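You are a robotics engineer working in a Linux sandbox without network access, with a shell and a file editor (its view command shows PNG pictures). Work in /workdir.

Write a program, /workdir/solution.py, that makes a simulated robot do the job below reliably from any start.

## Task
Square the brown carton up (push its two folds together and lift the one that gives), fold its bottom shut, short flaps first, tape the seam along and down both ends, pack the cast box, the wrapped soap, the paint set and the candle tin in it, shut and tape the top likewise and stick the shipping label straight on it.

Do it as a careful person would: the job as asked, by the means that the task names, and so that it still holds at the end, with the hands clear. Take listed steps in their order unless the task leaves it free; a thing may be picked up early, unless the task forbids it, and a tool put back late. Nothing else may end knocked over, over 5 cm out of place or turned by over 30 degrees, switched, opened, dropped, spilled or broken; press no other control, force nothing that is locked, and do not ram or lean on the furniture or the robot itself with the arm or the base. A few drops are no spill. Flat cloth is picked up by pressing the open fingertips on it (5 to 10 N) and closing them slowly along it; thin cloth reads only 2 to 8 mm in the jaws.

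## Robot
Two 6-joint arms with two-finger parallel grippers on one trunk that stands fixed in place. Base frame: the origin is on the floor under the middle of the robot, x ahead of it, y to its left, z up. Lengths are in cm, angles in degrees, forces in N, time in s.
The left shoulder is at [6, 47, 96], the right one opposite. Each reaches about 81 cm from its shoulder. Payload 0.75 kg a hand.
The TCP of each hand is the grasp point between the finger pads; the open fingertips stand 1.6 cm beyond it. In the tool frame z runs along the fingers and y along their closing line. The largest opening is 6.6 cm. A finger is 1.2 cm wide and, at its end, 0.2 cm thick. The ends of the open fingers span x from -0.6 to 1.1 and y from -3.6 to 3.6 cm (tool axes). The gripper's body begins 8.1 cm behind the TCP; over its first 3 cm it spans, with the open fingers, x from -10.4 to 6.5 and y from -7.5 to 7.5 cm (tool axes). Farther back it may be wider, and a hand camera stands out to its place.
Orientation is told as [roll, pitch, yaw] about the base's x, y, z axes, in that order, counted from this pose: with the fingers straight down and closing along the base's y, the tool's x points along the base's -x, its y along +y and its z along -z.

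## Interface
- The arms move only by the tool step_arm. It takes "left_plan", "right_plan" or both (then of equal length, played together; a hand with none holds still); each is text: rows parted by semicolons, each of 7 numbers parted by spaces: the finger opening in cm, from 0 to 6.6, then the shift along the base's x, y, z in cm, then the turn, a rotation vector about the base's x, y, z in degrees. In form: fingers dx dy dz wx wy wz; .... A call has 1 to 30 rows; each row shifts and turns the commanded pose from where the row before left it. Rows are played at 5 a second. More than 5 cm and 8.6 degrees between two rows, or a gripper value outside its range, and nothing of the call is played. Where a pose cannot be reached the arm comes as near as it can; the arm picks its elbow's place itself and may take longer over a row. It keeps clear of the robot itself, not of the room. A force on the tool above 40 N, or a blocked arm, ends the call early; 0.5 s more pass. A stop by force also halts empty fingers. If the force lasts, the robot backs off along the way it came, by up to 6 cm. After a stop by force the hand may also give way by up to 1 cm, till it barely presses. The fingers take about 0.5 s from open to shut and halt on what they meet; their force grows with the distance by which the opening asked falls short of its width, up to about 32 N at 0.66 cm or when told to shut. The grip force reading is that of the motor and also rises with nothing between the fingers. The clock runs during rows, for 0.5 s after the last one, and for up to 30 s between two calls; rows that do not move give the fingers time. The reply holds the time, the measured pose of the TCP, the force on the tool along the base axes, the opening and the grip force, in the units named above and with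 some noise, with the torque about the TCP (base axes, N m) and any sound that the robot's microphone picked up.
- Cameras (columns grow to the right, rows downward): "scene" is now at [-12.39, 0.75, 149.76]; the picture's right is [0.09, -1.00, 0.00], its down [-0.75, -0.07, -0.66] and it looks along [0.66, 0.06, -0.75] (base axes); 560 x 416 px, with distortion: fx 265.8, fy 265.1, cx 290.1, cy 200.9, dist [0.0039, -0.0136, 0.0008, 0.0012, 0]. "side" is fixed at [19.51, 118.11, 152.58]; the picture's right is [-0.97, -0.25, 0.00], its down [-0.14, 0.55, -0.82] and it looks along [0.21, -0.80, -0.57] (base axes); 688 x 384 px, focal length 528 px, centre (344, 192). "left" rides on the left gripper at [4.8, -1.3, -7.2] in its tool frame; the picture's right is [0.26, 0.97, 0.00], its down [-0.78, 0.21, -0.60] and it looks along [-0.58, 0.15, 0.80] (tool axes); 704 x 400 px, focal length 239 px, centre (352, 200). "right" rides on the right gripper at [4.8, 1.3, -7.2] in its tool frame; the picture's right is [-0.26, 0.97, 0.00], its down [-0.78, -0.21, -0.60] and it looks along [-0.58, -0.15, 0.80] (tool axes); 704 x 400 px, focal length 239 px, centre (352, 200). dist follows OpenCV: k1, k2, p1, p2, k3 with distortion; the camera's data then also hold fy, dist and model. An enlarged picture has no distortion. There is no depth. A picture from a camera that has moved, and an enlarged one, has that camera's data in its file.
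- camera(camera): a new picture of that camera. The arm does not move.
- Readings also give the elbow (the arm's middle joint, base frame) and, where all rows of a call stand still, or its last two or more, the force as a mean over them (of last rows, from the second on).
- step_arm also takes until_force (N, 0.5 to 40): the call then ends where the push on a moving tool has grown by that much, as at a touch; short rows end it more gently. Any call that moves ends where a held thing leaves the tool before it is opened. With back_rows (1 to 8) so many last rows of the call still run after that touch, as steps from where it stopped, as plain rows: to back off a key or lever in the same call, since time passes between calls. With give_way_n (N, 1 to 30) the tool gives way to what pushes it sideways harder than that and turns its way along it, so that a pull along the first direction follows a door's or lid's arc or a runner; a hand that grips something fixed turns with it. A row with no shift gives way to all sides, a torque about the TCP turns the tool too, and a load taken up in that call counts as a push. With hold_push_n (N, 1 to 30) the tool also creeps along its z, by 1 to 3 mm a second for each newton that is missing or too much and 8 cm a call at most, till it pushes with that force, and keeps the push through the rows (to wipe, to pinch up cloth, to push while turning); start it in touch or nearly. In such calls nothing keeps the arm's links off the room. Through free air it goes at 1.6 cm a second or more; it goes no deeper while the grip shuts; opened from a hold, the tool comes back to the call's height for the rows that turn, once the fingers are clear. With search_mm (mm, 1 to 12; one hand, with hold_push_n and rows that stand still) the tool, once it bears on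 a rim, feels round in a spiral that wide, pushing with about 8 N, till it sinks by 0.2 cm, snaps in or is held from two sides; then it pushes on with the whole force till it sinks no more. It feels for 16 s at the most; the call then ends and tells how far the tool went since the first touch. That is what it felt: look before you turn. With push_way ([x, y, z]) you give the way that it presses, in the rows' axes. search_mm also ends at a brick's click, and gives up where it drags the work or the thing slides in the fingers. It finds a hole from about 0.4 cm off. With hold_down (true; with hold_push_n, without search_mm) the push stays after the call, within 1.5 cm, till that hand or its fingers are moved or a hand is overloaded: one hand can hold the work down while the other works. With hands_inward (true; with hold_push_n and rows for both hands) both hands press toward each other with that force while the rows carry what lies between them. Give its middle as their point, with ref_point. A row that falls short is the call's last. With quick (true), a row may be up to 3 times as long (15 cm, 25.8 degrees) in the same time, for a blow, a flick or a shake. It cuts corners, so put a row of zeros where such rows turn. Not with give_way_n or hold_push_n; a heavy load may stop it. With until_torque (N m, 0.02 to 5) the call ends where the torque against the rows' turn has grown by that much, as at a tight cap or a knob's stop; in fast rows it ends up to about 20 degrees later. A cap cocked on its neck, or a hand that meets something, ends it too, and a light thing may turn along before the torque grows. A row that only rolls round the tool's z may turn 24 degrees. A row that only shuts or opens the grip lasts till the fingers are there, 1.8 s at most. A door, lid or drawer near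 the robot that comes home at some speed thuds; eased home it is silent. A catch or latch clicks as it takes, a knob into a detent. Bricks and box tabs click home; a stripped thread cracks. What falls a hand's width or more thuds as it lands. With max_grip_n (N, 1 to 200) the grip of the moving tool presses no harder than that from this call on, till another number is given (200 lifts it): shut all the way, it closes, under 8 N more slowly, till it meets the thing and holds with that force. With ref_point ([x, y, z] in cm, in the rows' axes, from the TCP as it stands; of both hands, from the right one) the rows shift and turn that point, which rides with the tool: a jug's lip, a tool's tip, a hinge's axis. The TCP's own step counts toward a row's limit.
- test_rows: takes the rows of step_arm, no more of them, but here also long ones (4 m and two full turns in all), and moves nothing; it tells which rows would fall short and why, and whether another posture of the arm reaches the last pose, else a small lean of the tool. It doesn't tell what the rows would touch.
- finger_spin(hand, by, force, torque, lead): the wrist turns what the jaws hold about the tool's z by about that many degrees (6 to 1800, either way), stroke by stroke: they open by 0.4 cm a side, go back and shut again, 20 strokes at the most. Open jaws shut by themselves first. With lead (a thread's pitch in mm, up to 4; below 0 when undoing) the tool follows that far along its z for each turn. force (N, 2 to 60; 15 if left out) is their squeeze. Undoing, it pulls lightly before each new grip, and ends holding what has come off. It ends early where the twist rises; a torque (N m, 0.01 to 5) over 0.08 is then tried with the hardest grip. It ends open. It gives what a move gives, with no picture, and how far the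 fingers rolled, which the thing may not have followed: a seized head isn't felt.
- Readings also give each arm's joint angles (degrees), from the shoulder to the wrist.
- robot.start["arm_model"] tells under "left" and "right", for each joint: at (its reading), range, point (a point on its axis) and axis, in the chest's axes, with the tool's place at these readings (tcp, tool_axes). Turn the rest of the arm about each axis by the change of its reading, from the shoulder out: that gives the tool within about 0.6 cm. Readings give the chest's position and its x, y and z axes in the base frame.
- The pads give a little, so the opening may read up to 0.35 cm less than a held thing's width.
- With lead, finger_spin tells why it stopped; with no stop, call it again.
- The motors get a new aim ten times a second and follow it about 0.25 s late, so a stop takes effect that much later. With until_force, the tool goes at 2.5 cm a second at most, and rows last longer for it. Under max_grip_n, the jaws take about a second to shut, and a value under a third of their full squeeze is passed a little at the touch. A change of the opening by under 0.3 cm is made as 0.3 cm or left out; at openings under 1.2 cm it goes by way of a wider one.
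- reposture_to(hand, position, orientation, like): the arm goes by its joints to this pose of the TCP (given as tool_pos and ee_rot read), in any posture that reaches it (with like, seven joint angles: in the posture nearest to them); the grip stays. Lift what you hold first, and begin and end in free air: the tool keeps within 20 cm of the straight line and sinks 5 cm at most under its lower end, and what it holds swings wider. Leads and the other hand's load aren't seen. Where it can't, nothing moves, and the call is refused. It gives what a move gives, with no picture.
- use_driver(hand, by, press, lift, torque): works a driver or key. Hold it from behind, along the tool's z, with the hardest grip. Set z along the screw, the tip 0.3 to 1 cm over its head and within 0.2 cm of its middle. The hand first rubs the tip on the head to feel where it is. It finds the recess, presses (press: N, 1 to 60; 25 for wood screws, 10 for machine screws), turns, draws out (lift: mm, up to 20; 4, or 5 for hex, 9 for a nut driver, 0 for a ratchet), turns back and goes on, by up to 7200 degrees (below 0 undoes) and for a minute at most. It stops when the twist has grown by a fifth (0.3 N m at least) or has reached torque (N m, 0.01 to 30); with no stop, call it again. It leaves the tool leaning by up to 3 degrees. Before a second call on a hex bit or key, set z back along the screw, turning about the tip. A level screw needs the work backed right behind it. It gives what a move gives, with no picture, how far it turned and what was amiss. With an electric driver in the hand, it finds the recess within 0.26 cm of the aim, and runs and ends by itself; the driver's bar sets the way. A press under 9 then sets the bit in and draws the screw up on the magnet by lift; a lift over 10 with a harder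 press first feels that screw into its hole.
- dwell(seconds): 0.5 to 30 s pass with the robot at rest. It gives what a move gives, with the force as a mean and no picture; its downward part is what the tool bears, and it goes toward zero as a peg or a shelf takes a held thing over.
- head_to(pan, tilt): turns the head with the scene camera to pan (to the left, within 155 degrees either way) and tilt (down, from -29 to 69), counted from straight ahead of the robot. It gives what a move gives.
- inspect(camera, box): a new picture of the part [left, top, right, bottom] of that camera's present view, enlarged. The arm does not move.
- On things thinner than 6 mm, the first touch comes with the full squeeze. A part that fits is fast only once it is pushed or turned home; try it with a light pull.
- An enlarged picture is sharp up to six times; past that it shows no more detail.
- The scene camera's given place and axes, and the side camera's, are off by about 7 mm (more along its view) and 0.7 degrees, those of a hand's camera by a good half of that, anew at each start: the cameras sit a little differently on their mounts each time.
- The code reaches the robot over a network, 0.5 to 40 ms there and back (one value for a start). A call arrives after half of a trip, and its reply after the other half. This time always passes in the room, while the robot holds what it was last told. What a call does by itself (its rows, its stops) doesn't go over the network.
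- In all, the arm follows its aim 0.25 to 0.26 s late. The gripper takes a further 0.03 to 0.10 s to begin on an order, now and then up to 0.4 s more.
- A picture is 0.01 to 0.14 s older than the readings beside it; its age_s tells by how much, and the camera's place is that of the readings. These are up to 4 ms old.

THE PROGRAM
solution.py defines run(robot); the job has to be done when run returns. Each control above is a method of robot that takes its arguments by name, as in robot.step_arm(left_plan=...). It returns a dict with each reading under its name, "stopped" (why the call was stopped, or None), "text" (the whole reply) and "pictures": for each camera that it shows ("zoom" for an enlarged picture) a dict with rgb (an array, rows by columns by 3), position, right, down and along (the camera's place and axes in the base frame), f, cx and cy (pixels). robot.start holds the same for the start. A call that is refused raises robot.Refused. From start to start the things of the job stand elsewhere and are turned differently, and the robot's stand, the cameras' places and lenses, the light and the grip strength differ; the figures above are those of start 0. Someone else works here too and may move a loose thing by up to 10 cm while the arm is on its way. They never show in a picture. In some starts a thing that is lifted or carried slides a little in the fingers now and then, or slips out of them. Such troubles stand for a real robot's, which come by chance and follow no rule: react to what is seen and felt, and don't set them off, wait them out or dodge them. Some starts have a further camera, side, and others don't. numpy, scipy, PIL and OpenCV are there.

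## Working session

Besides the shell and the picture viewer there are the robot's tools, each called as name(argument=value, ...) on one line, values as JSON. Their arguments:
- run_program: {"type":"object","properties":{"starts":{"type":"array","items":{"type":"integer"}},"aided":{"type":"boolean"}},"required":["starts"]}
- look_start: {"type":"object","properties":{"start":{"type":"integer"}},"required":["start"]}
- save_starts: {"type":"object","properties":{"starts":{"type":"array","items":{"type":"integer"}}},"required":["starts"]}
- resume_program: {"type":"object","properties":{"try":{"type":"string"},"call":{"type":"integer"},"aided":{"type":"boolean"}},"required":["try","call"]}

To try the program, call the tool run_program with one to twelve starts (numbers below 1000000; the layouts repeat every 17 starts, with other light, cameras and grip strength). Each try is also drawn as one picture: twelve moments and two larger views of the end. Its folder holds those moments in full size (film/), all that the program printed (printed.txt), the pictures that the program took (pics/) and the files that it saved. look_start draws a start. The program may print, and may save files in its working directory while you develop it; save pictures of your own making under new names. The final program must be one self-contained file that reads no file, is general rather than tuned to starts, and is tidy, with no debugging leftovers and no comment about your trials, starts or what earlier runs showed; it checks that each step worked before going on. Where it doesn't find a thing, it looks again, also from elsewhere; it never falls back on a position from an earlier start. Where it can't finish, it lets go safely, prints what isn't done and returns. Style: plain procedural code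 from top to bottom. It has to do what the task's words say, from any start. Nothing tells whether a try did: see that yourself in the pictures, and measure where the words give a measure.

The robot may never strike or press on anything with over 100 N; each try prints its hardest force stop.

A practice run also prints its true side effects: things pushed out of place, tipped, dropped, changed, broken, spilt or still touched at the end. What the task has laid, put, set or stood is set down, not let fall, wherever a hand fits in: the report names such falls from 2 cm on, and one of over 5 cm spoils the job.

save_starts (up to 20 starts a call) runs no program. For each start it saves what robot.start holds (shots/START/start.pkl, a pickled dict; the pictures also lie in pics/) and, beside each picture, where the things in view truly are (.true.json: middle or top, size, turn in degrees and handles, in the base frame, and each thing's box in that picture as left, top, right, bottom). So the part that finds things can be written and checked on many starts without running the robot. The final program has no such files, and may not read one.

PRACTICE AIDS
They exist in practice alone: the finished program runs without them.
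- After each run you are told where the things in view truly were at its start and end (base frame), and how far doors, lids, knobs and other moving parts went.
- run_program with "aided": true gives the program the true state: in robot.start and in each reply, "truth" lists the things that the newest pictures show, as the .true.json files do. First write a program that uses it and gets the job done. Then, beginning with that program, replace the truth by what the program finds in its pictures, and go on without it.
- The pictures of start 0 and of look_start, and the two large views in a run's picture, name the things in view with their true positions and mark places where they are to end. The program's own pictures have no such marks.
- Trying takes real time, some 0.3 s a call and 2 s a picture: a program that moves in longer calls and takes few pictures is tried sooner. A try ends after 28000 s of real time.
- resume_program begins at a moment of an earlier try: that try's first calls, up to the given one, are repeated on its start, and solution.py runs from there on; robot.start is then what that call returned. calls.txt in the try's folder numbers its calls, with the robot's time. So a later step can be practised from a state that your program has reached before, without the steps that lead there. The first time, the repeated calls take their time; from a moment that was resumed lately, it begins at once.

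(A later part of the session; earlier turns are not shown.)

```bash
cd /workdir && for s in 187 189 192 197 202; do echo "### $s"; ./lgs 082_start$s 4 | grep 'lifted\|pre true\|(-8.5\|(-4,\|(10.5\|(13.9\|(10,-1.5\|tape \[\|SNAG\|== \|FAILED' | cut -c1-130; done
```

```text
### 187
 67 == 4 shutting and taping the bottom t=143 wall=224
149 lifted true (-33.3,5.0,-8.0) -kin (-0.6,-0.8,0.1) dR (-0,-1,1) T0.08 C (0.3,0.0,-0.4) t
153 pre true (-14.8,-0.8,-5.4) -kin (-0.6,-0.0,-0.3) dR (1,-1,1) T0.08 C (0.3,0.0,-0.4) t
154 (-8.5,-0.9,1,-8,-6,0) true (-12.2,-0.4,0.5) -kin (-2.6,0.4,-0.9) dR (-4,-2,7) T0.48 C (0.2,0.0,-0.4) rr
155 (-4,-0.6,0.1,8,-12,0) true (-7.2,-0.8,1.5) -kin (-3.0,1.1,-0.4) dR (-6,-4,6) T0.18 C (-0.0,-0.4,-3.4) rr
158 (10.5,-0.9,0.1,10,-12,0) true (7.9,-0.2,1.5) -kin (-2.5,1.0,-0.3) dR (-5,-3,5) T0.02 C (-0.0,-0.4,-3.4) rrr
162 (13.9,-1.5,-1.2,75,0,3) true (13.0,-1.1,-0.3) -kin (-1.1,0.6,0.1) dR (-3,-1,-0) T-0.40 C (-0.2,-0.7,-3.4) r
163 (10,-1.5,-3.8,71,0,3) true (12.9,0.2,-5.2) -kin (0.5,2.9,-2.0) dR (4,-9,-7) T-0.77 C (1.0,-0.8,0.6) rr
174 tape [0.64 0.64 0.63 0.63 0.61 0.59 0.59 0.58 0.58 0.56 0.52] [1.13 1.05 1.06 1.02 1.03]
177 == 5 turning it over t=451 wall=839
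190 == 6 packing t=489 wall=914
199 spread l e(0.2,0.1,0.9) F(-4,4,7) w0.0 fbf=89 kbf=87 ftf=-4 ktf=-112 | (50.4,-12.6,79.8) -142 93
301 missed r e(0.0,0.0,0.0) F(-4,-2,11) w4.8 fbf=89 kbf=87 ftf=-7 | (41.8,-21.4,79.0) -174 87
314 missed r e(0.0,0.0,0.0) F(-4,-2,9) w4.8 fbf=89 kbf=87 | (42.2,-21.5,79.0) -173 87
317 FAILED Trouble('I cannot take hold of the paint set') kbf=87 ktf=-56 | (42.2,-21.5,79.0) -173 87 
### 189
 75 == 4 shutting and taping the bottom t=160 wall=272
 88 130 l e(-0.1,-0.0,-0.1) F(5,-11,2) r e(-0.4,-0.2,0.7) F(-4,-2,6) lbf=133 rbf=132 | (33.0,-12.3,86.4) -29 90
110 lifted true (-27.7,18.9,-6.6) -kin (0.1,-1.3,1.0) dR (1,-5,1) T0.07 C (-0.4,0.0,-0.4) 
113 pre true (-15.4,2.4,-5.6) -kin (-0.2,3.3,-0.7) dR (-5,-6,-0) T-0.00 C (-0.4,0.0,-0.4) 
114 (-8.5,-0.9,1,-8,-6,0) true (-12.9,2.8,-0.9) -kin (-1.8,3.7,-1.1) dR (-10,-7,4) T0.79 C (-0.4,0.0,-0.4) 
117 pre true (-16.1,1.3,-6.0) -kin (-1.3,3.5,-1.1) dR (-7,-7,2) T0.04 C (-0.4,0.0,-0.4) 
118 (-8.5,-0.9,1,-8,-6,0) true (-13.1,1.9,-0.9) -kin (-2.1,4.0,-1.2) dR (-13,-8,4) T0.83 C (-0.4,0.0,-0.4) r
119 (-4,-0.6,0.1,8,-12,0) true (-9.0,2.1,1.1) -kin (-3.3,4.4,-0.9) dR (-11,-10,7) T0.58 C (-0.4,0.0,-0.4) r
122 (10.5,-0.9,0.1,10,-12,0) true (7.6,2.4,1.1) -kin (-1.6,4.9,-0.9) dR (-9,-12,3) T0.35 C (-0.3,0.1,-0.4) s
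126 (13.9,-1.5,-1.2,75,0,3) true (13.6,1.5,-1.7) -kin (0.1,4.4,-0.8) dR (-4,-11,-4) T-0.37 C (-0.4,-0.1,-0.4) r
127 (10,-1.5,-3.8,71,0,3) true (13.1,4.1,-5.4) -kin (1.4,7.4,-1.2) dR (8,-21,-3) T-0.58 C (0.6,-0.9,0.6) 
138 tape [0.1 0.17 0.18 0.21 3.34 5.07 4.66 3.94 0.2 0.27 2.25] [0.02 0.01 0.04 0. 0.01]
159 lifted true (-25.3,21.0,-4.9) -kin (-0.5,-2.1,2.7) dR (2,-11,-0) T0.05 C (-0.2,-0.1,-0.5) 
162 pre true (-15.2,3.3,-5.4) -kin (-0.2,5.0,-0.3) dR (-4,-11,-0) T0.04 C (-0.2,-0.1,-0.5) 
163 (-8.5,-0.9,1,-8,-6,0) true (-12.6,3.5,0.0) -kin (-2.2,5.3,-0.8) dR (-10,-12,4) T0.62 C (-0.2,-0.2,-0.5) 
166 pre true (-15.6,1.7,-5.7) -kin (-1.0,4.5,-0.8) dR (-13,-8,1) T-0.03 C (-0.2,-0.2,-0.5) 
167 (-8.5,-0.9,1,-8,-6,0) true (-12.6,1.1,-0.1) -kin (-2.3,3.9,-1.2) dR (-9,-8,5) T0.74 C (-0.2,-0.2,-0.5) rr
168 (-4,-0.6,0.1,8,-12,0) true (-11.9,1.0,0.7) -kin (-4.6,3.4,-0.5) dR (-9,-7,11) T1.42 C (-0.3,-0.2,-0.5) r
171 (10.5,-0.9,0.1,10,-12,0) true (-12.2,6.6,1.8) -kin (-5.5,5.7,0.3) dR (-14,-10,14) T1.92 C (-11.6,6.9,13.5) s
175 (13.9,-1.5,-1.2,75,0,3) true (-1.9,5.7,10.9) -kin (0.8,6.7,7.9) dR (-15,-18,16) T1.52 C (-14.0,7.7,21.5) 
176 (10,-1.5,-3.8,71,0,3) true (6.9,15.3,0.1) -kin (10.7,17.2,2.9) dR (5,-56,2) T0.17 C (-12.1,5.5,12.5) 
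188 FAILED Trouble('the carton does not stand as it should') kbf=89 | (44.6,33.6,89.4) 56 91 
### 192
 77 == 4 shutting and taping the bottom t=162 wall=247
114 lifted true (-33.5,23.0,3.2) -kin (-2.2,-3.8,10.7) dR (1,-37,0) T0.00 C (-0.7,-0.4,-0.2) 
118 pre true (-15.2,7.7,-3.2) -kin (-0.1,9.2,1.7) dR (-1,-28,-0) T0.06 C (-0.7,-0.4,-0.2) 
119 (-8.5,-0.9,1,-8,-6,0) true (-10.9,6.6,1.6) -kin (-1.5,8.3,0.8) dR (-2,-24,4) T0.04 C (-0.7,-0.4,-0.2) 
122 pre true (-15.0,4.9,-4.3) -kin (0.0,7.5,0.7) dR (-2,-21,-0) T0.08 C (-0.7,-0.4,-0.2) 
123 (-8.5,-0.9,1,-8,-6,0) true (-12.7,4.0,0.1) -kin (-2.3,6.5,-0.1) dR (0,-19,7) T0.65 C (-0.7,-0.4,-0.2) 
126 pre true (-15.0,0.5,-5.7) -kin (-0.1,1.1,-0.7) dR (5,-3,2) T0.03 C (-0.7,-0.4,-0.2) 
127 (-8.5,-0.9,1,-8,-6,0) true (-12.8,1.1,-0.8) -kin (-1.7,1.4,-1.1) dR (0,-3,6) T1.04 C (-0.7,-0.4,-0.2) rr
128 (-4,-0.6,0.1,8,-12,0) true (-5.9,0.4,1.3) -kin (-1.1,1.3,-0.8) dR (1,-3,4) T0.09 C (-0.7,-0.4,-0.2) rr
131 (10.5,-0.9,0.1,10,-12,0) true (8.7,0.3,1.4) -kin (-1.3,1.2,-0.7) dR (2,-3,4) T0.03 C (-0.7,-0.4,-0.2) rrr
135 (13.9,-1.5,-1.2,75,0,3) true (13.1,-0.2,-0.6) -kin (-0.5,1.1,0.2) dR (1,-3,1) T-0.36 C (-0.7,-0.5,-0.2) r
136 (10,-1.5,-3.8,71,0,3) true (12.4,-0.3,-5.5) -kin (0.6,1.8,-1.6) dR (4,-5,-5) T-0.70 C (0.2,-1.2,1.8) rr
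147 tape [0.77 0.76 0.76 0.75 0.74 0.7 0.7 0.68 0.66 0.64 0.6 ] [0.22 0.19 0.2 0.19 0.18]
150 == 5 turning it over t=364 wall=688
163 == 6 packing t=402 wall=768
172 spread l e(-0.1,0.1,0.7) F(-4,7,5) w0.0 kbf=89 ktf=-115 | (43.2,-11.3,79.1) -132 90
238 == 7 shutting and taping the top t=586 wall=1126
276 lifted true (-28.8,32.4,1.7) -kin (-0.1,-2.0,2.0) dR (-2,-8,3) T0.01 C (-0.0,-0.3,-0.9) s
280 pre true (-15.7,1.6,-5.6) -kin (-1.2,3.1,-0.7) dR (-8,-6,3) T0.04 C (-0.0,-0.3,-0.9) s
281 (-8.5,-0.9,1,-8,-6,0) true (-12.9,2.2,-0.9) -kin (-2.0,3.1,-0.7) dR (-10,-6,5) T1.08 C (-0.0,-0.3,-0.9) 
284 pre true (-15.6,0.8,-5.7) -kin (-1.1,3.2,-0.8) dR (-9,-6,3) T0.07 C (-0.0,-0.3,-0.9) 
285 (-8.5,-0.9,1,-8,-6,0) true (-12.6,1.0,-0.7) -kin (-1.7,3.0,-0.8) dR (-7,-6,5) T1.21 C (-0.1,-0.3,-0.9) r
286 (-4,-0.6,0.1,8,-12,0) true (-5.9,0.7,1.2) -kin (-1.5,3.3,-0.8) dR (-10,-6,4) T0.11 C (-0.1,-0.3,-0.9) r
289 (10.5,-0.9,0.1,10,-12,0) true (8.4,0.6,1.3) -kin (-1.6,3.3,-0.7) dR (-11,-6,4) T0.11 C (-0.1,-0.3,-0.9) rrr
293 (13.9,-1.5,-1.2,75,0,3) true (13.1,0.4,0.9) -kin (-0.6,3.2,1.2) dR (-8,-6,2) T-0.37 C (-0.1,-0.3,-0.9) r
294 (10,-1.5,-3.8,71,0,3) true (12.1,-0.2,0.8) -kin (-0.5,4.3,1.3) dR (-7,-10,2) T0.65 C (0.8,-0.5,0.1) 
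305 tape [0.74 0.72 0.7 0.71 0.66 0.66 0.64 0.6 0.57 0.5 0.47] [0.02 0.04 0.03 0.22 0.19]
320 lifted true (-28.1,35.2,0.9) -kin (-0.0,-1.3,0.9) dR (-6,-3,2) T-0.05 C (-0.3,-0.3,-0.1) s
323 pre true (-15.0,-1.9,-5.6) -kin (0.0,-0.2,-0.6) dR (7,-0,1) T0.09 C (-0.3,-0.3,-0.1) s
324 (-8.5,-0.9,1,-8,-6,0) true (-12.5,-0.5,-1.3) -kin (-1.7,1.0,-1.3) dR (-4,-2,6) T0.79 C (-0.3,-0.3,-0.1) rrsrr
325 (-4,-0.6,0.1,8,-12,0) true (-11.7,0.3,0.7) -kin (-2.9,1.7,-0.6) dR (-7,-4,8) T1.31 C (-1.5,-0.0,-1.1) rr
326 (10.5,-0.9,0.1,10,-12,0) true (5.5,0.2,1.3) -kin (-2.5,2.5,-0.8) dR (-8,-6,7) T0.20 C (-1.5,-0.0,-1.1) rrr
328 (13.9,-1.5,-1.2,75,0,3) true (11.3,-0.4,1.4) -kin (-0.6,2.4,0.4) dR (-3,-6,1) T0.30 C (-1.5,-0.0,-1.1) rr
329 (10,-1.5,-3.8,71,0,3) true (6.2,-0.3,1.3) -kin (-1.3,2.5,2.1) dR (-3,-7,6) T1.00 C (-1.5,-0.0,-1.1) r
340 tape [0.74 0.72 0.69 0.7 0.65 0.64 0.61 0.57 0.54 0.46 0.43] [0.07 0.04 0.04 0.42 0.4 ]
353 lifted true (-32.3,34.9,4.0) -kin (-1.8,-1.9,4.1) dR (1,-15,0) T-0.04 C (-0.2,-0.4,-0.5) rs
356 pre true (-15.0,6.1,-4.8) -kin (-0.1,6.8,0.4) dR (-9,-16,-1) T0.09 C (-0.2,-0.4,-0.5) rs
357 (-8.5,-0.9,1,-8,-6,0) true (-12.6,5.4,0.1) -kin (-1.8,6.2,-0.1) dR (-6,-16,4) T0.62 C (-0.7,-0.3,-2.5) 
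360 pre true (-16.1,3.4,-5.0) -kin (-1.1,5.7,-0.1) dR (-3,-14,3) T0.06 C (-0.7,-0.3,-2.5) 
361 (-8.5,-0.9,1,-8,-6,0) true (-12.0,3.8,0.6) -kin (-1.5,5.9,-0.2) dR (-6,-14,3) T0.36 C (-0.7,-0.3,-2.5) 
364 pre true (-14.9,3.7,-4.9) -kin (0.2,4.1,-0.1) dR (3,-10,-0) T-0.03 C (-0.7,-0.3,-2.5) 
365 (-8.5,-0.9,1,-8,-6,0) true (-12.6,4.8,-0.1) -kin (-1.7,4.7,-0.6) dR (-8,-10,4) T0.90 C (-0.7,-0.3,-2.5) 
368 pre true (-16.2,1.5,-5.4) -kin (-1.3,5.0,-0.6) dR (-12,-10,2) T0.06 C (-0.7,-0.3,-2.5) 
369 (-8.5,-0.9,1,-8,-6,0) true (-12.9,2.1,-0.6) -kin (-1.9,5.0,-0.5) dR (-12,-10,3) T1.02 C (-0.8,-0.3,-2.5) 
372 pre true (-15.9,4.1,-5.5) -kin (-0.8,3.6,-0.7) dR (-6,-7,2) T0.01 C (-0.8,-0.3,-2.5) 
373 (-8.5,-0.9,1,-8,-6,0) true (-12.7,4.7,-0.7) -kin (-1.5,3.5,-0.7) dR (-5,-7,4) T0.90 C (-0.8,-0.3,-2.5) 
375 (-4,-0.6,0.1,8,-12,0) true (-6.9,2.7,1.3) -kin (-1.6,4.0,-0.9) dR (-9,-8,4) T0.12 C (-0.8,-0.3,-2.5) 
376 (10.5,-0.9,0.1,10,-12,0) true (7.3,3.2,1.3) -kin (-1.9,4.2,-0.8) dR (-9,-9,4) T0.16 C (-0.8,-0.3,-2.5) 
378 (13.9,-1.5,-1.2,75,0,3) true (12.4,3.1,0.5) -kin (-0.4,4.0,0.7) dR (-7,-8,1) T-0.32 C (-0.8,-0.3,-2.5) 
379 (10,-1.5,-3.8,71,0,3) true (7.6,3.7,1.7) -kin (-0.8,5.3,2.3) dR (-8,-12,4) T1.34 C (-0.8,-0.3,-2.5) 
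390 tape [0.75 0.69 0.69 0.69 0.64 0.65 0.6 0.57 0.53 0.45 0.43] [0.06 0.04 0.01 0.44 0.49]
393 == 8 sticking the label on t=1037 wall=2007
424 == END t=1102 wall=2104 | (30.9,-10.7,79.0) 165 90
### 197
 77 == 4 shutting and taping the bottom t=176 wall=270
117 lifted true (-37.5,35.8,-7.2) -kin (-1.3,-1.6,0.5) dR (-2,-2,0) T-0.05 C (0.0,0.0,0.0) 
121 pre true (-14.8,-0.1,-5.4) -kin (-0.5,0.8,-0.6) dR (-5,-4,0) T0.10 C (0.0,0.0,0.0) 
122 (-8.5,-0.9,1,-8,-6,0) true (-12.7,1.4,-0.7) -kin (-2.6,2.0,-1.0) dR (-10,-7,5) T0.84 C (0.0,0.0,0.0) 
125 pre true (-16.3,-0.7,-5.8) -kin (-1.7,1.1,-0.8) dR (-6,-4,4) T0.04 C (0.0,0.0,0.0) 
126 (-8.5,-0.9,1,-8,-6,0) true (-12.8,-0.3,-0.8) -kin (-2.4,1.4,-1.1) dR (-9,-5,6) T0.94 C (0.0,0.0,0.0) rr
127 (-4,-0.6,0.1,8,-12,0) true (-7.2,0.8,1.1) -kin (-2.7,2.9,-0.9) dR (-12,-9,5) T0.34 C (0.0,0.0,0.0) rr
130 (10.5,-0.9,0.1,10,-12,0) true (8.2,0.8,1.1) -kin (-1.9,3.3,-0.9) dR (-10,-9,3) T0.21 C (0.0,0.0,0.0) sr
134 (13.9,-1.5,-1.2,75,0,3) true (13.1,0.7,0.1) -kin (-0.9,3.2,0.5) dR (-8,-9,1) T-0.33 C (0.0,0.0,0.0) r
135 (10,-1.5,-3.8,71,0,3) true (11.4,3.8,-4.5) -kin (1.0,6.3,-1.4) dR (8,-20,-4) T-0.35 C (0.0,0.0,0.0) r
146 tape [0.77 0.74 0.7 0.07 0.05 0.03 0.01 0.01 0.61 0.56 0.53] [0.93 0.84 0.8 0.09 0.02]
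161 lifted true (-32.5,40.1,-7.7) -kin (-1.5,-1.4,0.0) dR (-0,-2,0) T-0.04 C (0.5,0.2,0.6) s
165 pre true (-14.4,-1.9,-5.5) -kin (-0.4,-0.7,-0.7) dR (7,-1,0) T0.02 C (0.5,0.2,0.6) s
166 (-8.5,-0.9,1,-8,-6,0) true (-12.5,-1.5,-0.7) -kin (-2.3,-0.3,-1.4) dR (2,-2,6) T0.70 C (-0.4,0.5,-0.4) r
167 (-4,-0.6,0.1,8,-12,0) true (-12.7,-0.8,-0.7) -kin (-2.7,-0.0,-1.0) dR (-1,-3,6) T0.84 C (-4.1,1.8,-4.4) r
168 (10.5,-0.9,0.1,10,-12,0) true (2.9,2.4,1.1) -kin (-2.9,3.3,-1.0) dR (-10,-11,5) T0.17 C (-4.1,1.8,-4.4) rs
170 (13.9,-1.5,-1.2,75,0,3) true (8.1,2.3,1.3) -kin (-1.4,3.4,0.4) dR (-6,-10,0) T0.33 C (-4.1,1.8,-4.4) 
171 (10,-1.5,-3.8,71,0,3) true (3.2,2.2,1.5) -kin (-2.0,3.7,2.1) dR (-7,-11,5) T1.17 C (-4.1,1.8,-4.4) 
172 (16,-1,8,35,0,0) true (11.0,0.7,8.0) -kin (-1.2,1.3,-0.7) dR (-4,-4,0) T-0.31 C (-4.1,1.8,-4.4) 
184 tape [0.75 0.71 0.69 0.06 0.04 0.02 0.01 0.01 0.48 0.45 0.41] [0.9 0.84 0.82 0.36 0.04]
197 lifted true (-45.1,35.2,6.9) -kin (-5.4,-4.2,14.7) dR (-1,-48,-0) T-0.08 C (0.4,0.4,0.8) 
201 pre true (-15.2,14.1,0.3) -kin (-0.9,13.7,5.3) dR (-0,-47,-0) T0.07 C (0.4,0.4,0.8) 
202 (-8.5,-0.9,1,-8,-6,0) true (-9.5,14.0,5.9) -kin (-1.1,13.9,5.4) dR (-1,-48,-1) T0.03 C (0.4,0.4,0.8) 
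205 pre true (-15.2,13.2,0.5) -kin (-0.8,13.8,5.3) dR (-2,-47,-0) T0.10 C (0.4,0.4,0.8) 
206 (-8.5,-0.9,1,-8,-6,0) true (-9.4,12.6,5.8) -kin (-1.3,13.7,5.1) dR (-1,-47,-0) T-0.01 C (0.4,0.4,0.8) 
209 pre true (-15.1,15.1,0.1) -kin (-0.9,13.6,5.1) dR (-1,-46,-1) T0.12 C (0.4,0.4,0.8) 
210 (-8.5,-0.9,1,-8,-6,0) true (-8.4,9.2,1.7) -kin (-0.5,8.1,1.1) dR (-4,-25,-1) T0.05 C (0.5,0.4,0.8) 
213 pre true (-14.5,6.1,-4.0) -kin (-0.1,7.5,1.0) dR (-4,-23,-2) T0.09 C (0.5,0.4,0.8) 
214 (-8.5,-0.9,1,-8,-6,0) true (-12.6,4.9,0.3) -kin (-2.6,6.4,-0.1) dR (-3,-20,6) T0.84 C (0.4,0.5,0.8) 
217 pre true (-14.0,3.5,-5.3) -kin (0.2,0.9,-0.5) dR (4,-5,-1) T0.01 C (0.4,0.5,0.8) 
218 (-8.5,-0.9,1,-8,-6,0) true (-12.8,5.1,-0.8) -kin (-2.3,2.4,-1.1) dR (-7,-7,5) T1.30 C (0.4,0.5,0.8) 
220 (-4,-0.6,0.1,8,-12,0) true (-6.4,3.9,1.1) -kin (-1.7,3.8,-1.1) dR (-9,-10,2) T0.32 C (0.4,0.5,0.8) 
221 (10.5,-0.9,0.1,10,-12,0) true (8.1,3.1,1.2) -kin (-1.9,3.9,-1.1) dR (-8,-10,3) T0.33 C (0.4,0.5,0.8) 
223 (13.9,-1.5,-1.2,75,0,3) true (13.0,3.5,-0.6) -kin (-0.8,3.8,0.2) dR (-7,-9,-0) T-0.29 C (0.4,0.5,0.8) 
224 (10,-1.5,-3.8,71,0,3) true (12.9,2.8,-4.8) -kin (0.4,4.3,-1.2) dR (-3,-11,-4) T-0.53 C (2.4,-0.1,5.8) 
237 tape [0.75 0.73 0.66 0.06 0.05 0.02 0.02 0.01 0.55 0.49 0.45] [0.86 0.85 0.86 0.05 0.02]
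240 == 5 turning it over t=657 wall=1303
253 == 6 packing t=697 wall=1381
281 holds l e(-0.1,-0.0,-0.2) F(-4,4,3) w5.2 ktf=-60 lw=87 rw=87 | (46.9,-21.5,79.0) -159 90
298 shifted r e(0.0,-0.0,-0.1) F(-4,-6,-0) w0.3 ktf=-25 lw=87 rw=87 | (32.0,-11.7,79.1) 180 90
405 FAILED Trouble('I cannot take hold of the paint set') | (33.0,-25.0,79.0) -178 90 
### 202
 68 == 4 shutting and taping the bottom t=154 wall=233
105 lifted true (-31.9,35.7,-7.0) -kin (-0.3,-0.8,0.6) dR (1,-3,0) T-0.02 C (-0.2,0.0,0.1) 
109 pre true (-14.8,1.3,-5.4) -kin (-0.1,2.3,-0.6) dR (-9,-4,0) T0.08 C (-0.2,0.0,0.1) 
110 (-8.5,-0.9,1,-8,-6,0) true (-12.7,-0.1,-0.1) -kin (-2.1,1.0,-1.1) dR (0,-3,7) T0.76 C (-0.2,0.0,0.1) rr
111 (-4,-0.6,0.1,8,-12,0) true (-6.5,-0.1,1.2) -kin (-2.0,1.3,-0.7) dR (-3,-3,6) T0.11 C (-0.2,0.0,0.1) r
114 (10.5,-0.9,0.1,10,-12,0) true (8.0,-0.2,1.3) -kin (-1.9,1.4,-0.6) dR (-4,-4,6) T0.09 C (-0.2,0.1,0.1) rrr
118 (13.9,-1.5,-1.2,75,0,3) true (12.8,-0.4,0.5) -kin (-0.7,1.3,0.8) dR (-2,-3,3) T-0.45 C (-0.2,-0.1,0.1) r
119 (10,-1.5,-3.8,71,0,3) true (8.2,-0.5,1.3) -kin (-1.1,1.9,1.8) dR (-3,-5,5) T1.23 C (-0.2,-0.1,0.1) r
130 tape [0.68 0.66 0.65 0.64 0.6 0.58 0.56 0.55 0.54 0.48 0.46] [0.01 0.02 0.02 0.03 0.01]
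143 lifted true (-31.8,36.6,-7.3) -kin (-0.4,-0.7,0.3) dR (1,-2,-0) T0.04 C (-0.3,-0.0,0.5) rs
147 pre true (-14.7,-0.6,-5.6) -kin (0.1,0.9,-0.7) dR (1,-2,0) T0.05 C (-0.3,-0.0,0.5) rs
148 (-8.5,-0.9,1,-8,-6,0) true (-12.6,-0.3,-0.9) -kin (-1.9,1.4,-1.3) dR (-4,-3,6) T0.86 C (-0.3,0.0,-0.5) rr
149 (-4,-0.6,0.1,8,-12,0) true (-12.5,-0.8,0.0) -kin (-2.5,0.8,-0.7) dR (-0,-3,7) T1.01 C (-3.6,1.4,-4.5) rr
150 (10.5,-0.9,0.1,10,-12,0) true (3.9,1.0,1.1) -kin (-2.4,2.7,-0.9) dR (-6,-7,6) T0.14 C (-3.6,1.4,-4.5) rrr
152 (13.9,-1.5,-1.2,75,0,3) true (9.0,1.5,1.3) -kin (-0.9,3.0,0.6) dR (-6,-7,1) T0.45 C (-3.6,1.4,-4.5) rr
153 (10,-1.5,-3.8,71,0,3) true (4.4,1.7,1.4) -kin (-1.4,3.6,2.1) dR (-7,-10,5) T1.15 C (-3.6,1.4,-4.5) 
166 tape [0.68 0.65 0.63 0.62 0.59 0.57 0.54 0.51 0.49 0.43 0.39] [0.02 0.02 0.02 0.04 0.05]
179 lifted true (-39.2,33.2,-5.6) -kin (-1.0,-1.7,2.2) dR (1,-8,-0) T0.03 C (-0.2,-0.1,-0.4) s
183 pre true (-14.6,3.5,-5.4) -kin (-0.2,3.9,-0.3) dR (-6,-9,0) T-0.02 C (-0.2,-0.1,-0.4) s
184 (-8.5,-0.9,1,-8,-6,0) true (-12.8,3.8,-0.6) -kin (-1.9,4.0,-0.6) dR (-8,-9,4) T1.21 C (-0.2,-0.1,-0.4) 
187 pre true (-15.9,2.4,-5.5) -kin (-1.2,4.0,-0.6) dR (-8,-9,3) T-0.04 C (-0.2,-0.1,-0.4) 
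188 (-8.5,-0.9,1,-8,-6,0) true (-12.7,2.8,-0.4) -kin (-1.6,3.9,-0.6) dR (-8,-9,4) T1.13 C (-0.2,-0.1,-0.4) 
191 pre true (-15.9,4.5,-5.7) -kin (-1.2,4.1,-0.7) dR (-8,-9,3) T0.04 C (-0.2,-0.1,-0.4) 
192 (-8.5,-0.9,1,-8,-6,0) true (-13.1,4.9,-0.6) -kin (-2.1,4.3,-0.8) dR (-12,-9,4) T1.16 C (-0.2,-0.1,-0.4) 
195 pre true (-15.9,1.9,-5.7) -kin (-1.3,4.4,-0.8) dR (-12,-9,3) T0.09 C (-0.2,-0.1,-0.4) 
196 (-8.5,-0.9,1,-8,-6,0) true (-12.9,1.0,-0.5) -kin (-1.8,3.6,-0.8) dR (-4,-8,5) T1.09 C (-0.2,-0.0,-0.4) 
199 pre true (-15.6,5.6,-5.8) -kin (-1.1,3.8,-0.8) dR (-7,-8,3) T-0.04 C (-0.2,-0.0,-0.4) 
200 (-8.5,-0.9,1,-8,-6,0) true (-12.8,5.1,-0.5) -kin (-1.6,3.4,-0.9) dR (-3,-8,4) T1.11 C (-0.2,-0.0,-0.4) 
202 (-4,-0.6,0.1,8,-12,0) true (-6.5,3.2,1.2) -kin (-1.6,3.8,-1.0) dR (-8,-8,4) T0.13 C (-0.2,-0.0,-0.4) 
203 (10.5,-0.9,0.1,10,-12,0) true (7.7,2.8,1.2) -kin (-1.7,3.9,-0.9) dR (-10,-8,4) T0.33 C (-0.2,-0.0,-0.4) 
205 (13.9,-1.5,-1.2,75,0,3) true (12.9,3.1,-0.0) -kin (-0.5,3.9,0.7) dR (-8,-8,1) T-0.30 C (-0.2,-0.0,-0.4) 
206 (10,-1.5,-3.8,71,0,3) true (12.7,3.0,-4.5) -kin (0.8,5.0,-0.8) dR (-3,-12,-4) T-0.64 C (1.5,-0.7,4.6) 
217 tape [0.7 0.67 0.65 0.64 0.6 0.59 0.57 0.54 0.53 0.46 0.44] [0.01 0.03 0.02 0.01 0.01]
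220 == 5 turning it over t=596 wall=1179
233 == 6 packing t=636 wall=1250
345 shifted r e(0.0,-0.0,-0.2) F(-4,-8,2) w0.2 ktf=-42 | (33.1,-10.7,79.0) -179 90
383 FAILED Trouble('I cannot take hold of the paint set') ktf=-42 | (32.6,-24.1,79.0) -179 90 
```

```bash
cd /workdir && ls runs/082_start192/ && ls runs/082_start192/pics | wc -l && ls runs/082_start192/pics | sed -n '1,12p' && ls runs/082_start192/pics | grep -E '^(11[4-9]|12[0-9]|13[0-6])_' | grep png | tr '\n' ' '; sed -n 110,120p runs/082_start192/calls.txt | cut -c1-150
```

```text
calls.txt
ck
film
film.png
hist.pkl
log.txt
my
pics
printed.txt
solution.py
164
000_left.json
000_left.png
000_right.json
000_right.png
000_scene.json
000_scene.png
000_side.json
000_side.png
002_scene.json
002_scene.png
004_zoom.json
004_zoom.png
124_zoom.png 133_zoom.png 110 246.2 s inspect
111 247.5 s step_arm
112 249.0 s step_arm
113 250.3 s step_arm
114 253.1 s step_arm
115 258.0 s step_arm
116 262.3 s step_arm
117 264.2 s step_arm
118 264.9 s step_arm
119 270.7 s step_arm
120 272.2 s step_arm
```

```bash
cd /workdir && ./lgs 082_start197 6 | cut -c1-150 | head -64
```

```text
253 == 6 packing t=697 wall=1381
253 chose [ 38.82 -8.44 223.93] room 1.0
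255 carton [ 38.82 -8.5 224.3 ] [-0.37 -0.71 -0.7 ] 0.95 lw=87 rw=87 | (44.6,-13.2,79.0) -135 90
257 pinched r e(-0.0,-0.5,-0.3) F(-1,-0,4) w0.2 lw=87 rw=87 | (44.9,-13.6,79.0) -136 90
258 shifted r e(0.0,-0.5,-0.3) F(-3,-2,3) w0.2 lw=87 rw=87 | (44.9,-13.6,79.0) -136 90
262 spread l e(0.1,0.1,0.7) F(-3,6,7) w0.0 ktf=-119 lw=87 | (44.4,-13.0,79.0) -136 90
267 carton [ 38.82 -8.24 223.3 ] [-0.37 -0.64 -0.7 ] 0.97 0 -61 0 | (44.5,-13.1,79.0) -136 90
267 chose [ 43.5 -15. 200. ] room 1.3
269 carton [ 38.7 -8.18 223.99] [-0.49 -0.58 -0.01] 0.98 ktf=-60 lw=87 rw=87 | (44.5,-13.1,79.0) -136 90
271 pinched r e(-0.4,-0.3,-0.5) F(1,2,5) w0.3 lw=87 rw=87 | (44.6,-13.2,79.0) -136 90
272 shifted r e(-0.4,-0.1,-0.4) F(6,5,1) w0.3 lw=87 rw=87 | (46.9,-21.5,79.0) -159 90
276 carton [ 43.76 -15. 199.81] [-0.4 -0.64 -1.19] 0.97 0 -61 0 | (46.9,-21.5,79.0) -159 90
276 chose [ 43.76 -15. 199.81] room 1.3
278 again wrapped soap [35.21 6.09 47.9 ] err [-0.29 -0.41 -1.1 ] 1.00
281 holds l e(-0.1,-0.0,-0.2) F(-4,4,3) w5.2 ktf=-60 lw=87 rw=87 | (46.9,-21.5,79.0) -159 90
282 chose [ 31.5 -4.5 180. ] room 1.6
284 carton [ 43.7 -15. 199.81] [-0.46 -0.64 -1.19] 0.94 ktf=-60 lw=87 rw=87 | (46.9,-21.5,79.0) -159 90
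286 pinched r e(-0.1,-0.1,-0.1) F(2,1,6) w0.3 ktf=-60 lw=87 rw=87 | (46.9,-21.7,79.0) -160 90
287 shifted r e(1.0,-1.3,-0.1) F(6,-4,0) w0.3 ftf=7 lw=87 rw=87 | (33.1,-13.4,79.0) 173 89
291 carton [ 33.44 -10.18 180.44] [-0.23 0.4 5.44] 0.72 0 -61 0 | (33.0,-18.2,79.0) 175 90
292 carton [ 33.56 -11. 174.75] [-0.11 -0.42 -0.25] 0.81 0 -61 0 | (33.0,-18.2,79.0) 175 90
293 carton [ 36.51 -11.14 264. ] [ 2.85 -0.56 89. ] 0.69 0 -61 0 | (33.0,-18.2,79.0) 175 90
293 chose [ 31.5 -4.5 180. ] room 1.6
295 carton [ 33.2 -11. 173.69] [-0.47 -0.42 -1.31] 0.74 ktf=-25 lw=87 rw=87 | (33.0,-18.2,79.0) 175 90
297 pinched r e(-0.4,-0.1,-0.3) F(-1,-2,5) w0.3 ktf=-25 lw=87 rw=87 | (33.0,-18.3,79.0) 175 90
298 shifted r e(0.0,-0.0,-0.1) F(-4,-6,-0) w0.3 ktf=-25 lw=87 rw=87 | (32.0,-11.7,79.1) 180 90
302 carton [ 32.04 -4.64 179.38] [-0.06 -0.59 -0.62] 0.79 0 -61 0 | (32.1,-11.7,79.0) 180 90
303 carton [ 31.96 -4.62 179.13] [-0.14 -0.57 -0.87] 0.79 0 -61 0 | (32.1,-11.7,79.0) 180 90
304 carton [ 31.97 -4.56 178.75] [-0.13 -0.51 -1.25] 0.77 0 -61 0 | (32.1,-11.7,79.0) 180 90
304 chose [ 31.96 -4.62 179.13] room 1.6
306 carton [ 32.04 -4.56 179.69] [-0.06 -0.51 -0.31] 0.77 ktf=-25 lw=87 rw=87 | (32.1,-11.7,79.0) 180 90
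308 set l e(-0.0,0.3,-0.4) F(1,1,5) w5.2 ktf=-80 lw=87 rw=87 | (31.7,-29.7,79.1) -180 91
310 chose [ 31.96 -4.62 179.13] room 1.6
312 again cast box [30.15 16.51 30.34] err [-0.25 -0.39 -0.66] 1.00
315 holds l e(0.1,-0.2,0.1) F(-1,2,3) w5.6 ktf=-39 | (31.7,-29.7,79.0) -180 90
316 chose [ 31.96 -4.62 179.13] room 1.6
318 carton [ 43.44 -9.52 195.81] [11.74 12.53 15.81] 0.56 ktf=-39 lw=87 | (31.7,-29.7,79.0) -180 90
320 carton [ 28.4 -5.24 172.75] [-3.3 16.81 -7.25] 0.45 0 -61 0 rw=87 | (31.7,-29.7,79.0) -180 90
321 carton [ 38.16 -18.46 137.25] [ 6.46 3.59 -42.75] 0.57 0 -61 0 rw=87 | (31.7,-29.7,79.0) -180 90
322 carton [ 31.71 -22.77 179.75] [ 0.01 -0.72 -0.25] 0.79 0 -61 0 rw=87 | (31.7,-29.7,79.0) -180 90
325 set l e(-3.6,9.9,0.1) F(1,-2,4) w5.5 ktf=-46 lw=87 rw=87 | (32.0,-36.6,79.0) -177 90
327 chose [ 31.71 -22.77 179.75] room 1.3
330 again candle tin [38.58 30.73 0. ] err [ 0.08 -0.37 -0. ] 0.76
333 holds l e(-0.1,0.1,0.2) F(0,1,6) w5.3 lw=87 rw=87 | (32.2,-37.2,79.0) -176 90
334 chose [ 31.5 -3. 180. ] room 2.0
336 carton [ 31.21 -30.21 182.19] [-0.46 -0.64 -1.81] 0.68 ktf=-39 lw=87 rw=87 | (32.2,-37.2,79.0) -176 90
338 carton [ 30.95 -26.77 185.44] [-0.72 2.8 1.44] 0.55 0 -61 0 ktf=-39 lw=87 rw=87 | (32.2,-37.2,79.0) -176 90
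339 carton [ 31.33 -30.21 182.5 ] [-0.34 -0.64 -1.5 ] 0.75 0 -61 0 ktf=-39 lw=87 rw=87 | (32.2,-37.2,79.0) -176 90
340 carton [ 31.25 -30.21 183.94] [-0.42 -0.65 -0.06] 0.77 0 -61 0 ktf=-39 lw=87 rw=87 | (32.2,-37.2,79.0) -176 90
343 pinched r e(-0.1,-0.2,-0.3) F(1,0,6) w0.3 ktf=-39 lw=87 rw=87 | (32.3,-37.6,79.0) -176 90
345 shifted r e(0.4,-0.3,-0.2) F(-3,-8,4) w0.3 ktf=-39 lw=87 rw=87 | (32.2,-10.5,79.0) -179 90
349 carton [ 32. -3.3 181.06] [-0.07 -0.45 0.06] 0.83 0 -61 0 | (32.2,-10.5,79.0) -179 90
350 carton [ 32.22 -3.3 181.06] [ 0.15 -0.45 0.06] 0.85 0 -61 0 | (32.2,-10.5,79.0) -179 90
351 carton [ 31.85 -3.18 180.69] [-0.22 -0.33 -0.31] 0.84 0 -61 0 | (32.2,-10.5,79.0) -179 90
351 chose [ 32.22 -3.3 181.06] room 2.0
353 carton [ 32.02 -3.3 180.88] [-0.05 -0.45 -0.12] 0.83 ktf=-39 lw=87 rw=87 | (32.2,-10.5,79.0) -179 90
355 set l e(0.0,0.5,-0.3) F(-1,1,8) w5.3 ktf=-54 lw=87 rw=87 | (32.7,-23.1,83.0) -179 106
357 chose [ 32.22 -3.3 181.06] room 2.0
359 again paint set [ 20.28 -46.57 -97.35] err [ -1.72 -0.17 -12.35] 0.52
360 again paint set [ 20.9 -44.53 -79.17] err [-1.1 1.87 5.83] 0.58
362 saw tape gun [ 45.25 -59.89 16.71] 0.97 err [-0.95 -0.49 0.71]
362 saw paint set [ 21.12 -46.77 -87.02] 0.62 err [-0.88 -0.37 -2.02]
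363 ! arrive<pick_up ["right hand out of reach, approached as far as the arm can: row 19 (row 19: the arm would meet the robot's body; short by 1.3 cm
364 ! arrive<pick_up ["right hand out of reach, approached as far as the arm can: row 1 (row 1: the arm would meet the robot's body; short by 1.2 cm a
```

```bash
cd /workdir && ls runs/042*/pics | grep right.png | tail -8; ls runs/042*/my 2>/dev/null | tail; ls runs/040*/pics | grep right.png | tail; ls runs/03[4-7]*/pics | grep right.png | tail -20; ls runs/07[6-8]*/pics | grep right.png | tail
```

```text
223_right.png
226_right.png
233_right.png
244_right.png
198_scene.pkl
198_scene.png
199_rightZ.pkl
199_rightZ.png
201_sceneZc.pkl
201_sceneZc.png
202_side.pkl
202_side.png
203_sideZc.pkl
203_sideZc.png
180_right.png
190_right.png
191_right.png
192_right.png
192_right.png
```

```bash
cd /workdir && cat dev/world.py | head -60; cat mont.py; ls runs/082_start192/film
```

```text
"""true layouts for offline planning"""
import sys,pickle,glob,time; sys.path.insert(0,'/workdir/dev')
import sol; from sol import *; from spy import load
np.set_printoptions(precision=1,suppress=True,linewidth=190)
N={'feeder':'label feeder','tape gun':'red tape gun'}
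def truths():
    try: return pickle.load(open('/workdir/dev/truths.pkl','rb'))
    except OSError: pass
    from layouts import things
    T={s:dict(things(s)) for s in range(17)}
    for f in glob.glob('/workdir/runs/06[34]_*/my/*survey*.pkl'): T[int(f.split('start')[1].split('/')[0])%17].update(pickle.load(open(f,'rb'))['truth'])
    pickle.dump(T,open('/workdir/dev/truths.pkl','wb')); return T
def setup(s):
    T=truths()[s]
    if s==16: T={'label feeder':dict(centre=[52,28],yaw=-90),'red tape gun':dict(centre=[48,-42],yaw=30),**T}
    pass; S.zero={h:np.zeros(6) for h in HANDS}; S.load={h:[] for h in HANDS}; S.places={}; S.taken=set(); S.blocks=dict(ROOM); S.width={h:OPEN for h in HANDS}
    for n in LYING:
        t=T.get(N.get(n,n))
        if t: note(n,np.r_[t['centre'][:2],t['yaw']+90*(n=='feeder')])
        else: print('no',n)
    foot=T['leaflet']['centre'][0]-10.5 if 'leaflet' in T else 62+14*(s==0); S.table_x=(32 if s==0 else 18,foot); S.blocks.update({('leaflet',i):((foot+20+3.8*i,T['leaflet']['centre'][1] if 'leaflet' in T else T['brown carton']['centre'][1]-5,0),20,25,top) for i,top in enumerate((80,86,92,101))})
    t=T['brown carton']; S.carton=np.r_[t['centre'][:2],t['yaw']+90]
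_c=sol.choose; ROOMS=[]
def ch(*a):
    r=_c(*a); ROOMS.append(r[1]); return r
sol.choose=ch
def why(steps,tag=''):
    for i,st in enumerate(steps):
        for h,pose in st.items():
            pts=hand_points(pose,OPEN,S.load[h]); c={k:clearance(pts,[b]) for k,b in S.blocks.items() if k not in('table','carton')}; k=min(c,key=c.get)
            q=inverse(h,pose); r=reach(h,pose)
            if c[k]<1.5 or r<6: print('    ',tag,i,h,'reach %.0f'%r,q.round(0) if r<6 else '',k,'%.1f'%c[k])
def whyf(points,places,tag=''):
    P=np.vstack([placed(points,p) for p in places]); c={k:clearance(P,[b]) for k,b in S.blocks.items() if k not in('table','carton')}; print('    ',tag,{k:round(float(v),1) for k,v in c.items() if v<2})

S.flaps=dict(hinge=BOTTOM_UP,short=0,left=0,right=0)
import sys, cv2, numpy as np, glob, os
def mont(files,out,cols=3,w=None):
    ims=[cv2.imread(f) for f in files]
    if w: ims=[cv2.resize(i,(w,int(i.shape[0]*w/i.shape[1])),interpolation=cv2.INTER_AREA) for i in ims]
    H=max(i.shape[0] for i in ims); W=max(i.shape[1] for i in ims)
    rows=(len(ims)+cols-1)//cols
    M=np.zeros((rows*H,cols*W,3),np.uint8)
    for k,(i,f) in enumerate(zip(ims,files)):
        r,c=divmod(k,cols); M[r*H:r*H+i.shape[0],c*W:c*W+i.shape[1]]=i
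        cv2.putText(M,os.path.basename(f)[:-4],(c*W+4,r*H+14),0,0.45,(0,255,255),1,cv2.LINE_AA)
    cv2.imwrite(out,M)
if __name__=='__main__':
    mont(sys.argv[4:],sys.argv[1],int(sys.argv[2]),int(sys.argv[3]) or None)
00_0s.png
01_34s.png
02_81s.png
03_135s.png
04_197s.png
05_281s.png
06_353s.png
07_491s.png
08_678s.png
09_841s.png
10_990s.png
11_1103s.png
```

```bash
cd /workdir && ls runs/042*/my | grep -i 'right.*png' | tr '\n' ' '; ls runs/03[4-9]*/my | grep -i 'right.*png' | tr '\n' ' ' | cut -c1-600; d=$(ls -d runs/042*); python3 mont.py v/a.png 2 704 $d/pics/223_right.png $d/pics/226_right.png $d/pics/233_right.png $d/pics/244_right.png
```

```text
178_rightZ.png 181_rightZ.png 188_rightZ.png 199_rightZ.png 143_rightZ.png 152_rightZ.png 158_right.png 161_right.png 164_right.png 167_right.png 172_right.png 176_right.png 179_right.png 183_right.png 189_right.png 192_right.png 195_right.png 
```

View /workdir/v/a.png

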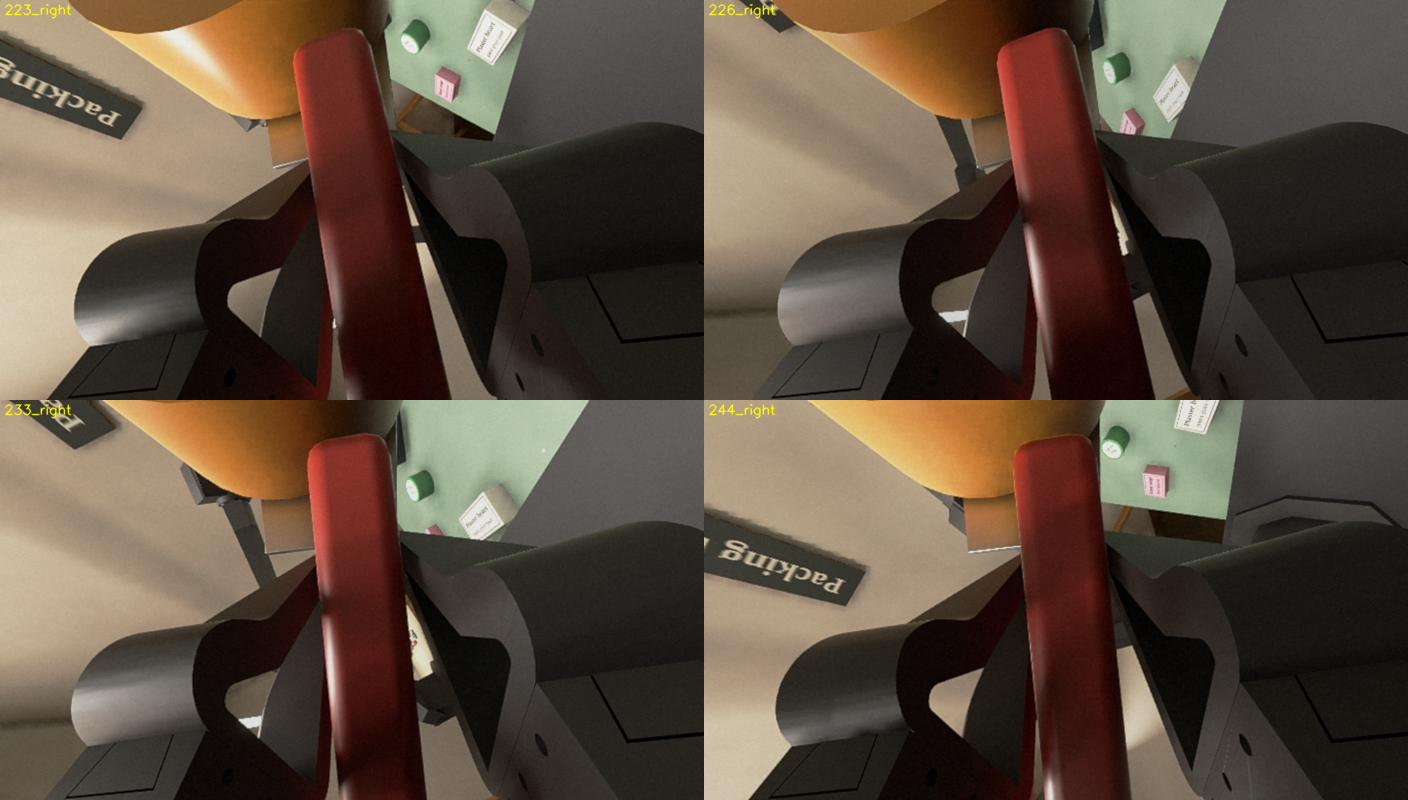

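```bash
cd /workdir && ls runs/03[5-9]*/my runs/04[0-2]*/my runs/07[6-8]*/my | grep -i 'png' | grep -i 'scene\|z_gun\|z_stro' | tr '\n' ' '; f=$(ls runs/03[5-9]*/my/*scene*.png runs/04[0-2]*/my/*scene*.png); echo; echo $f | tr ' ' '\n' | wc -l; python3 mont.py v/a.png 4 400 $(echo $f | tr ' ' '\n' | tail -12)
```

```text
157_scene.png 159_scene.png 163_scene.png 165_scene.png 167_scene.png 169_scene.png 171_scene.png 173_scene.png 175_scene.png 177_scene.png 179_scene.png 182_scene.png 186_scene.png 190_scene.png 192_scene.png 194_scene.png 196_scene.png 198_scene.png 200_scene.png 201_sceneZd.png 204_scene.png 206_scene.png 208_scene.png 210_scene.png 212_scene.png 214_scene.png 215_sceneZc.png 157_scene.png 159_scene.png 161_scene.png 163_scene.png 165_scene.png 169_scene.png 173_scene.png 175_scene.png 177_scene.png 179_scene.png 181_scene.png 183_scene.png 185_scene.png 187_sceneZc.png 157_scene.png 159_scene.png 161_scene.png 163_scene.png 165_scene.png 167_scene.png 169_scene.png 173_scene.png 177_scene.png 179_scene.png 181_scene.png 183_scene.png 185_scene.png 187_scene.png 189_sceneZc.png 157_scene.png 160_scene.png 163_scene.png 166_scene.png 171_scene.png 175_scene.png 178_scene.png 182_scene.png 188_scene.png 191_scene.png 194_scene.png 196_sceneZd.png 157_scene.png 159_scene.png 161_scene.png 163_scene.png 165_scene.png 167_scene.png 169_scene.png 173_scene.png 177_scene.png 179_scene.png 181_scene.png 183_scene.png 185_scene.png 187_scene.png 189_scene.png 191_sceneZc.png 179_scene.png 181_scene.png 183_scene.png 185_scene.png 187_scene.png 189_scene.png 191_scene.png 193_scene.png 195_sceneZc.png 148_sceneheld.png 151_sceneZb.png 156_scenesw.png 158_sceneZc.png 180_scene.png 183_scene.png 185_scene.png 187_scene.png 190_scene.png 192_scene.png 194_scene.png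 196_scene.png 198_scene.png 201_sceneZc.png 
107
```

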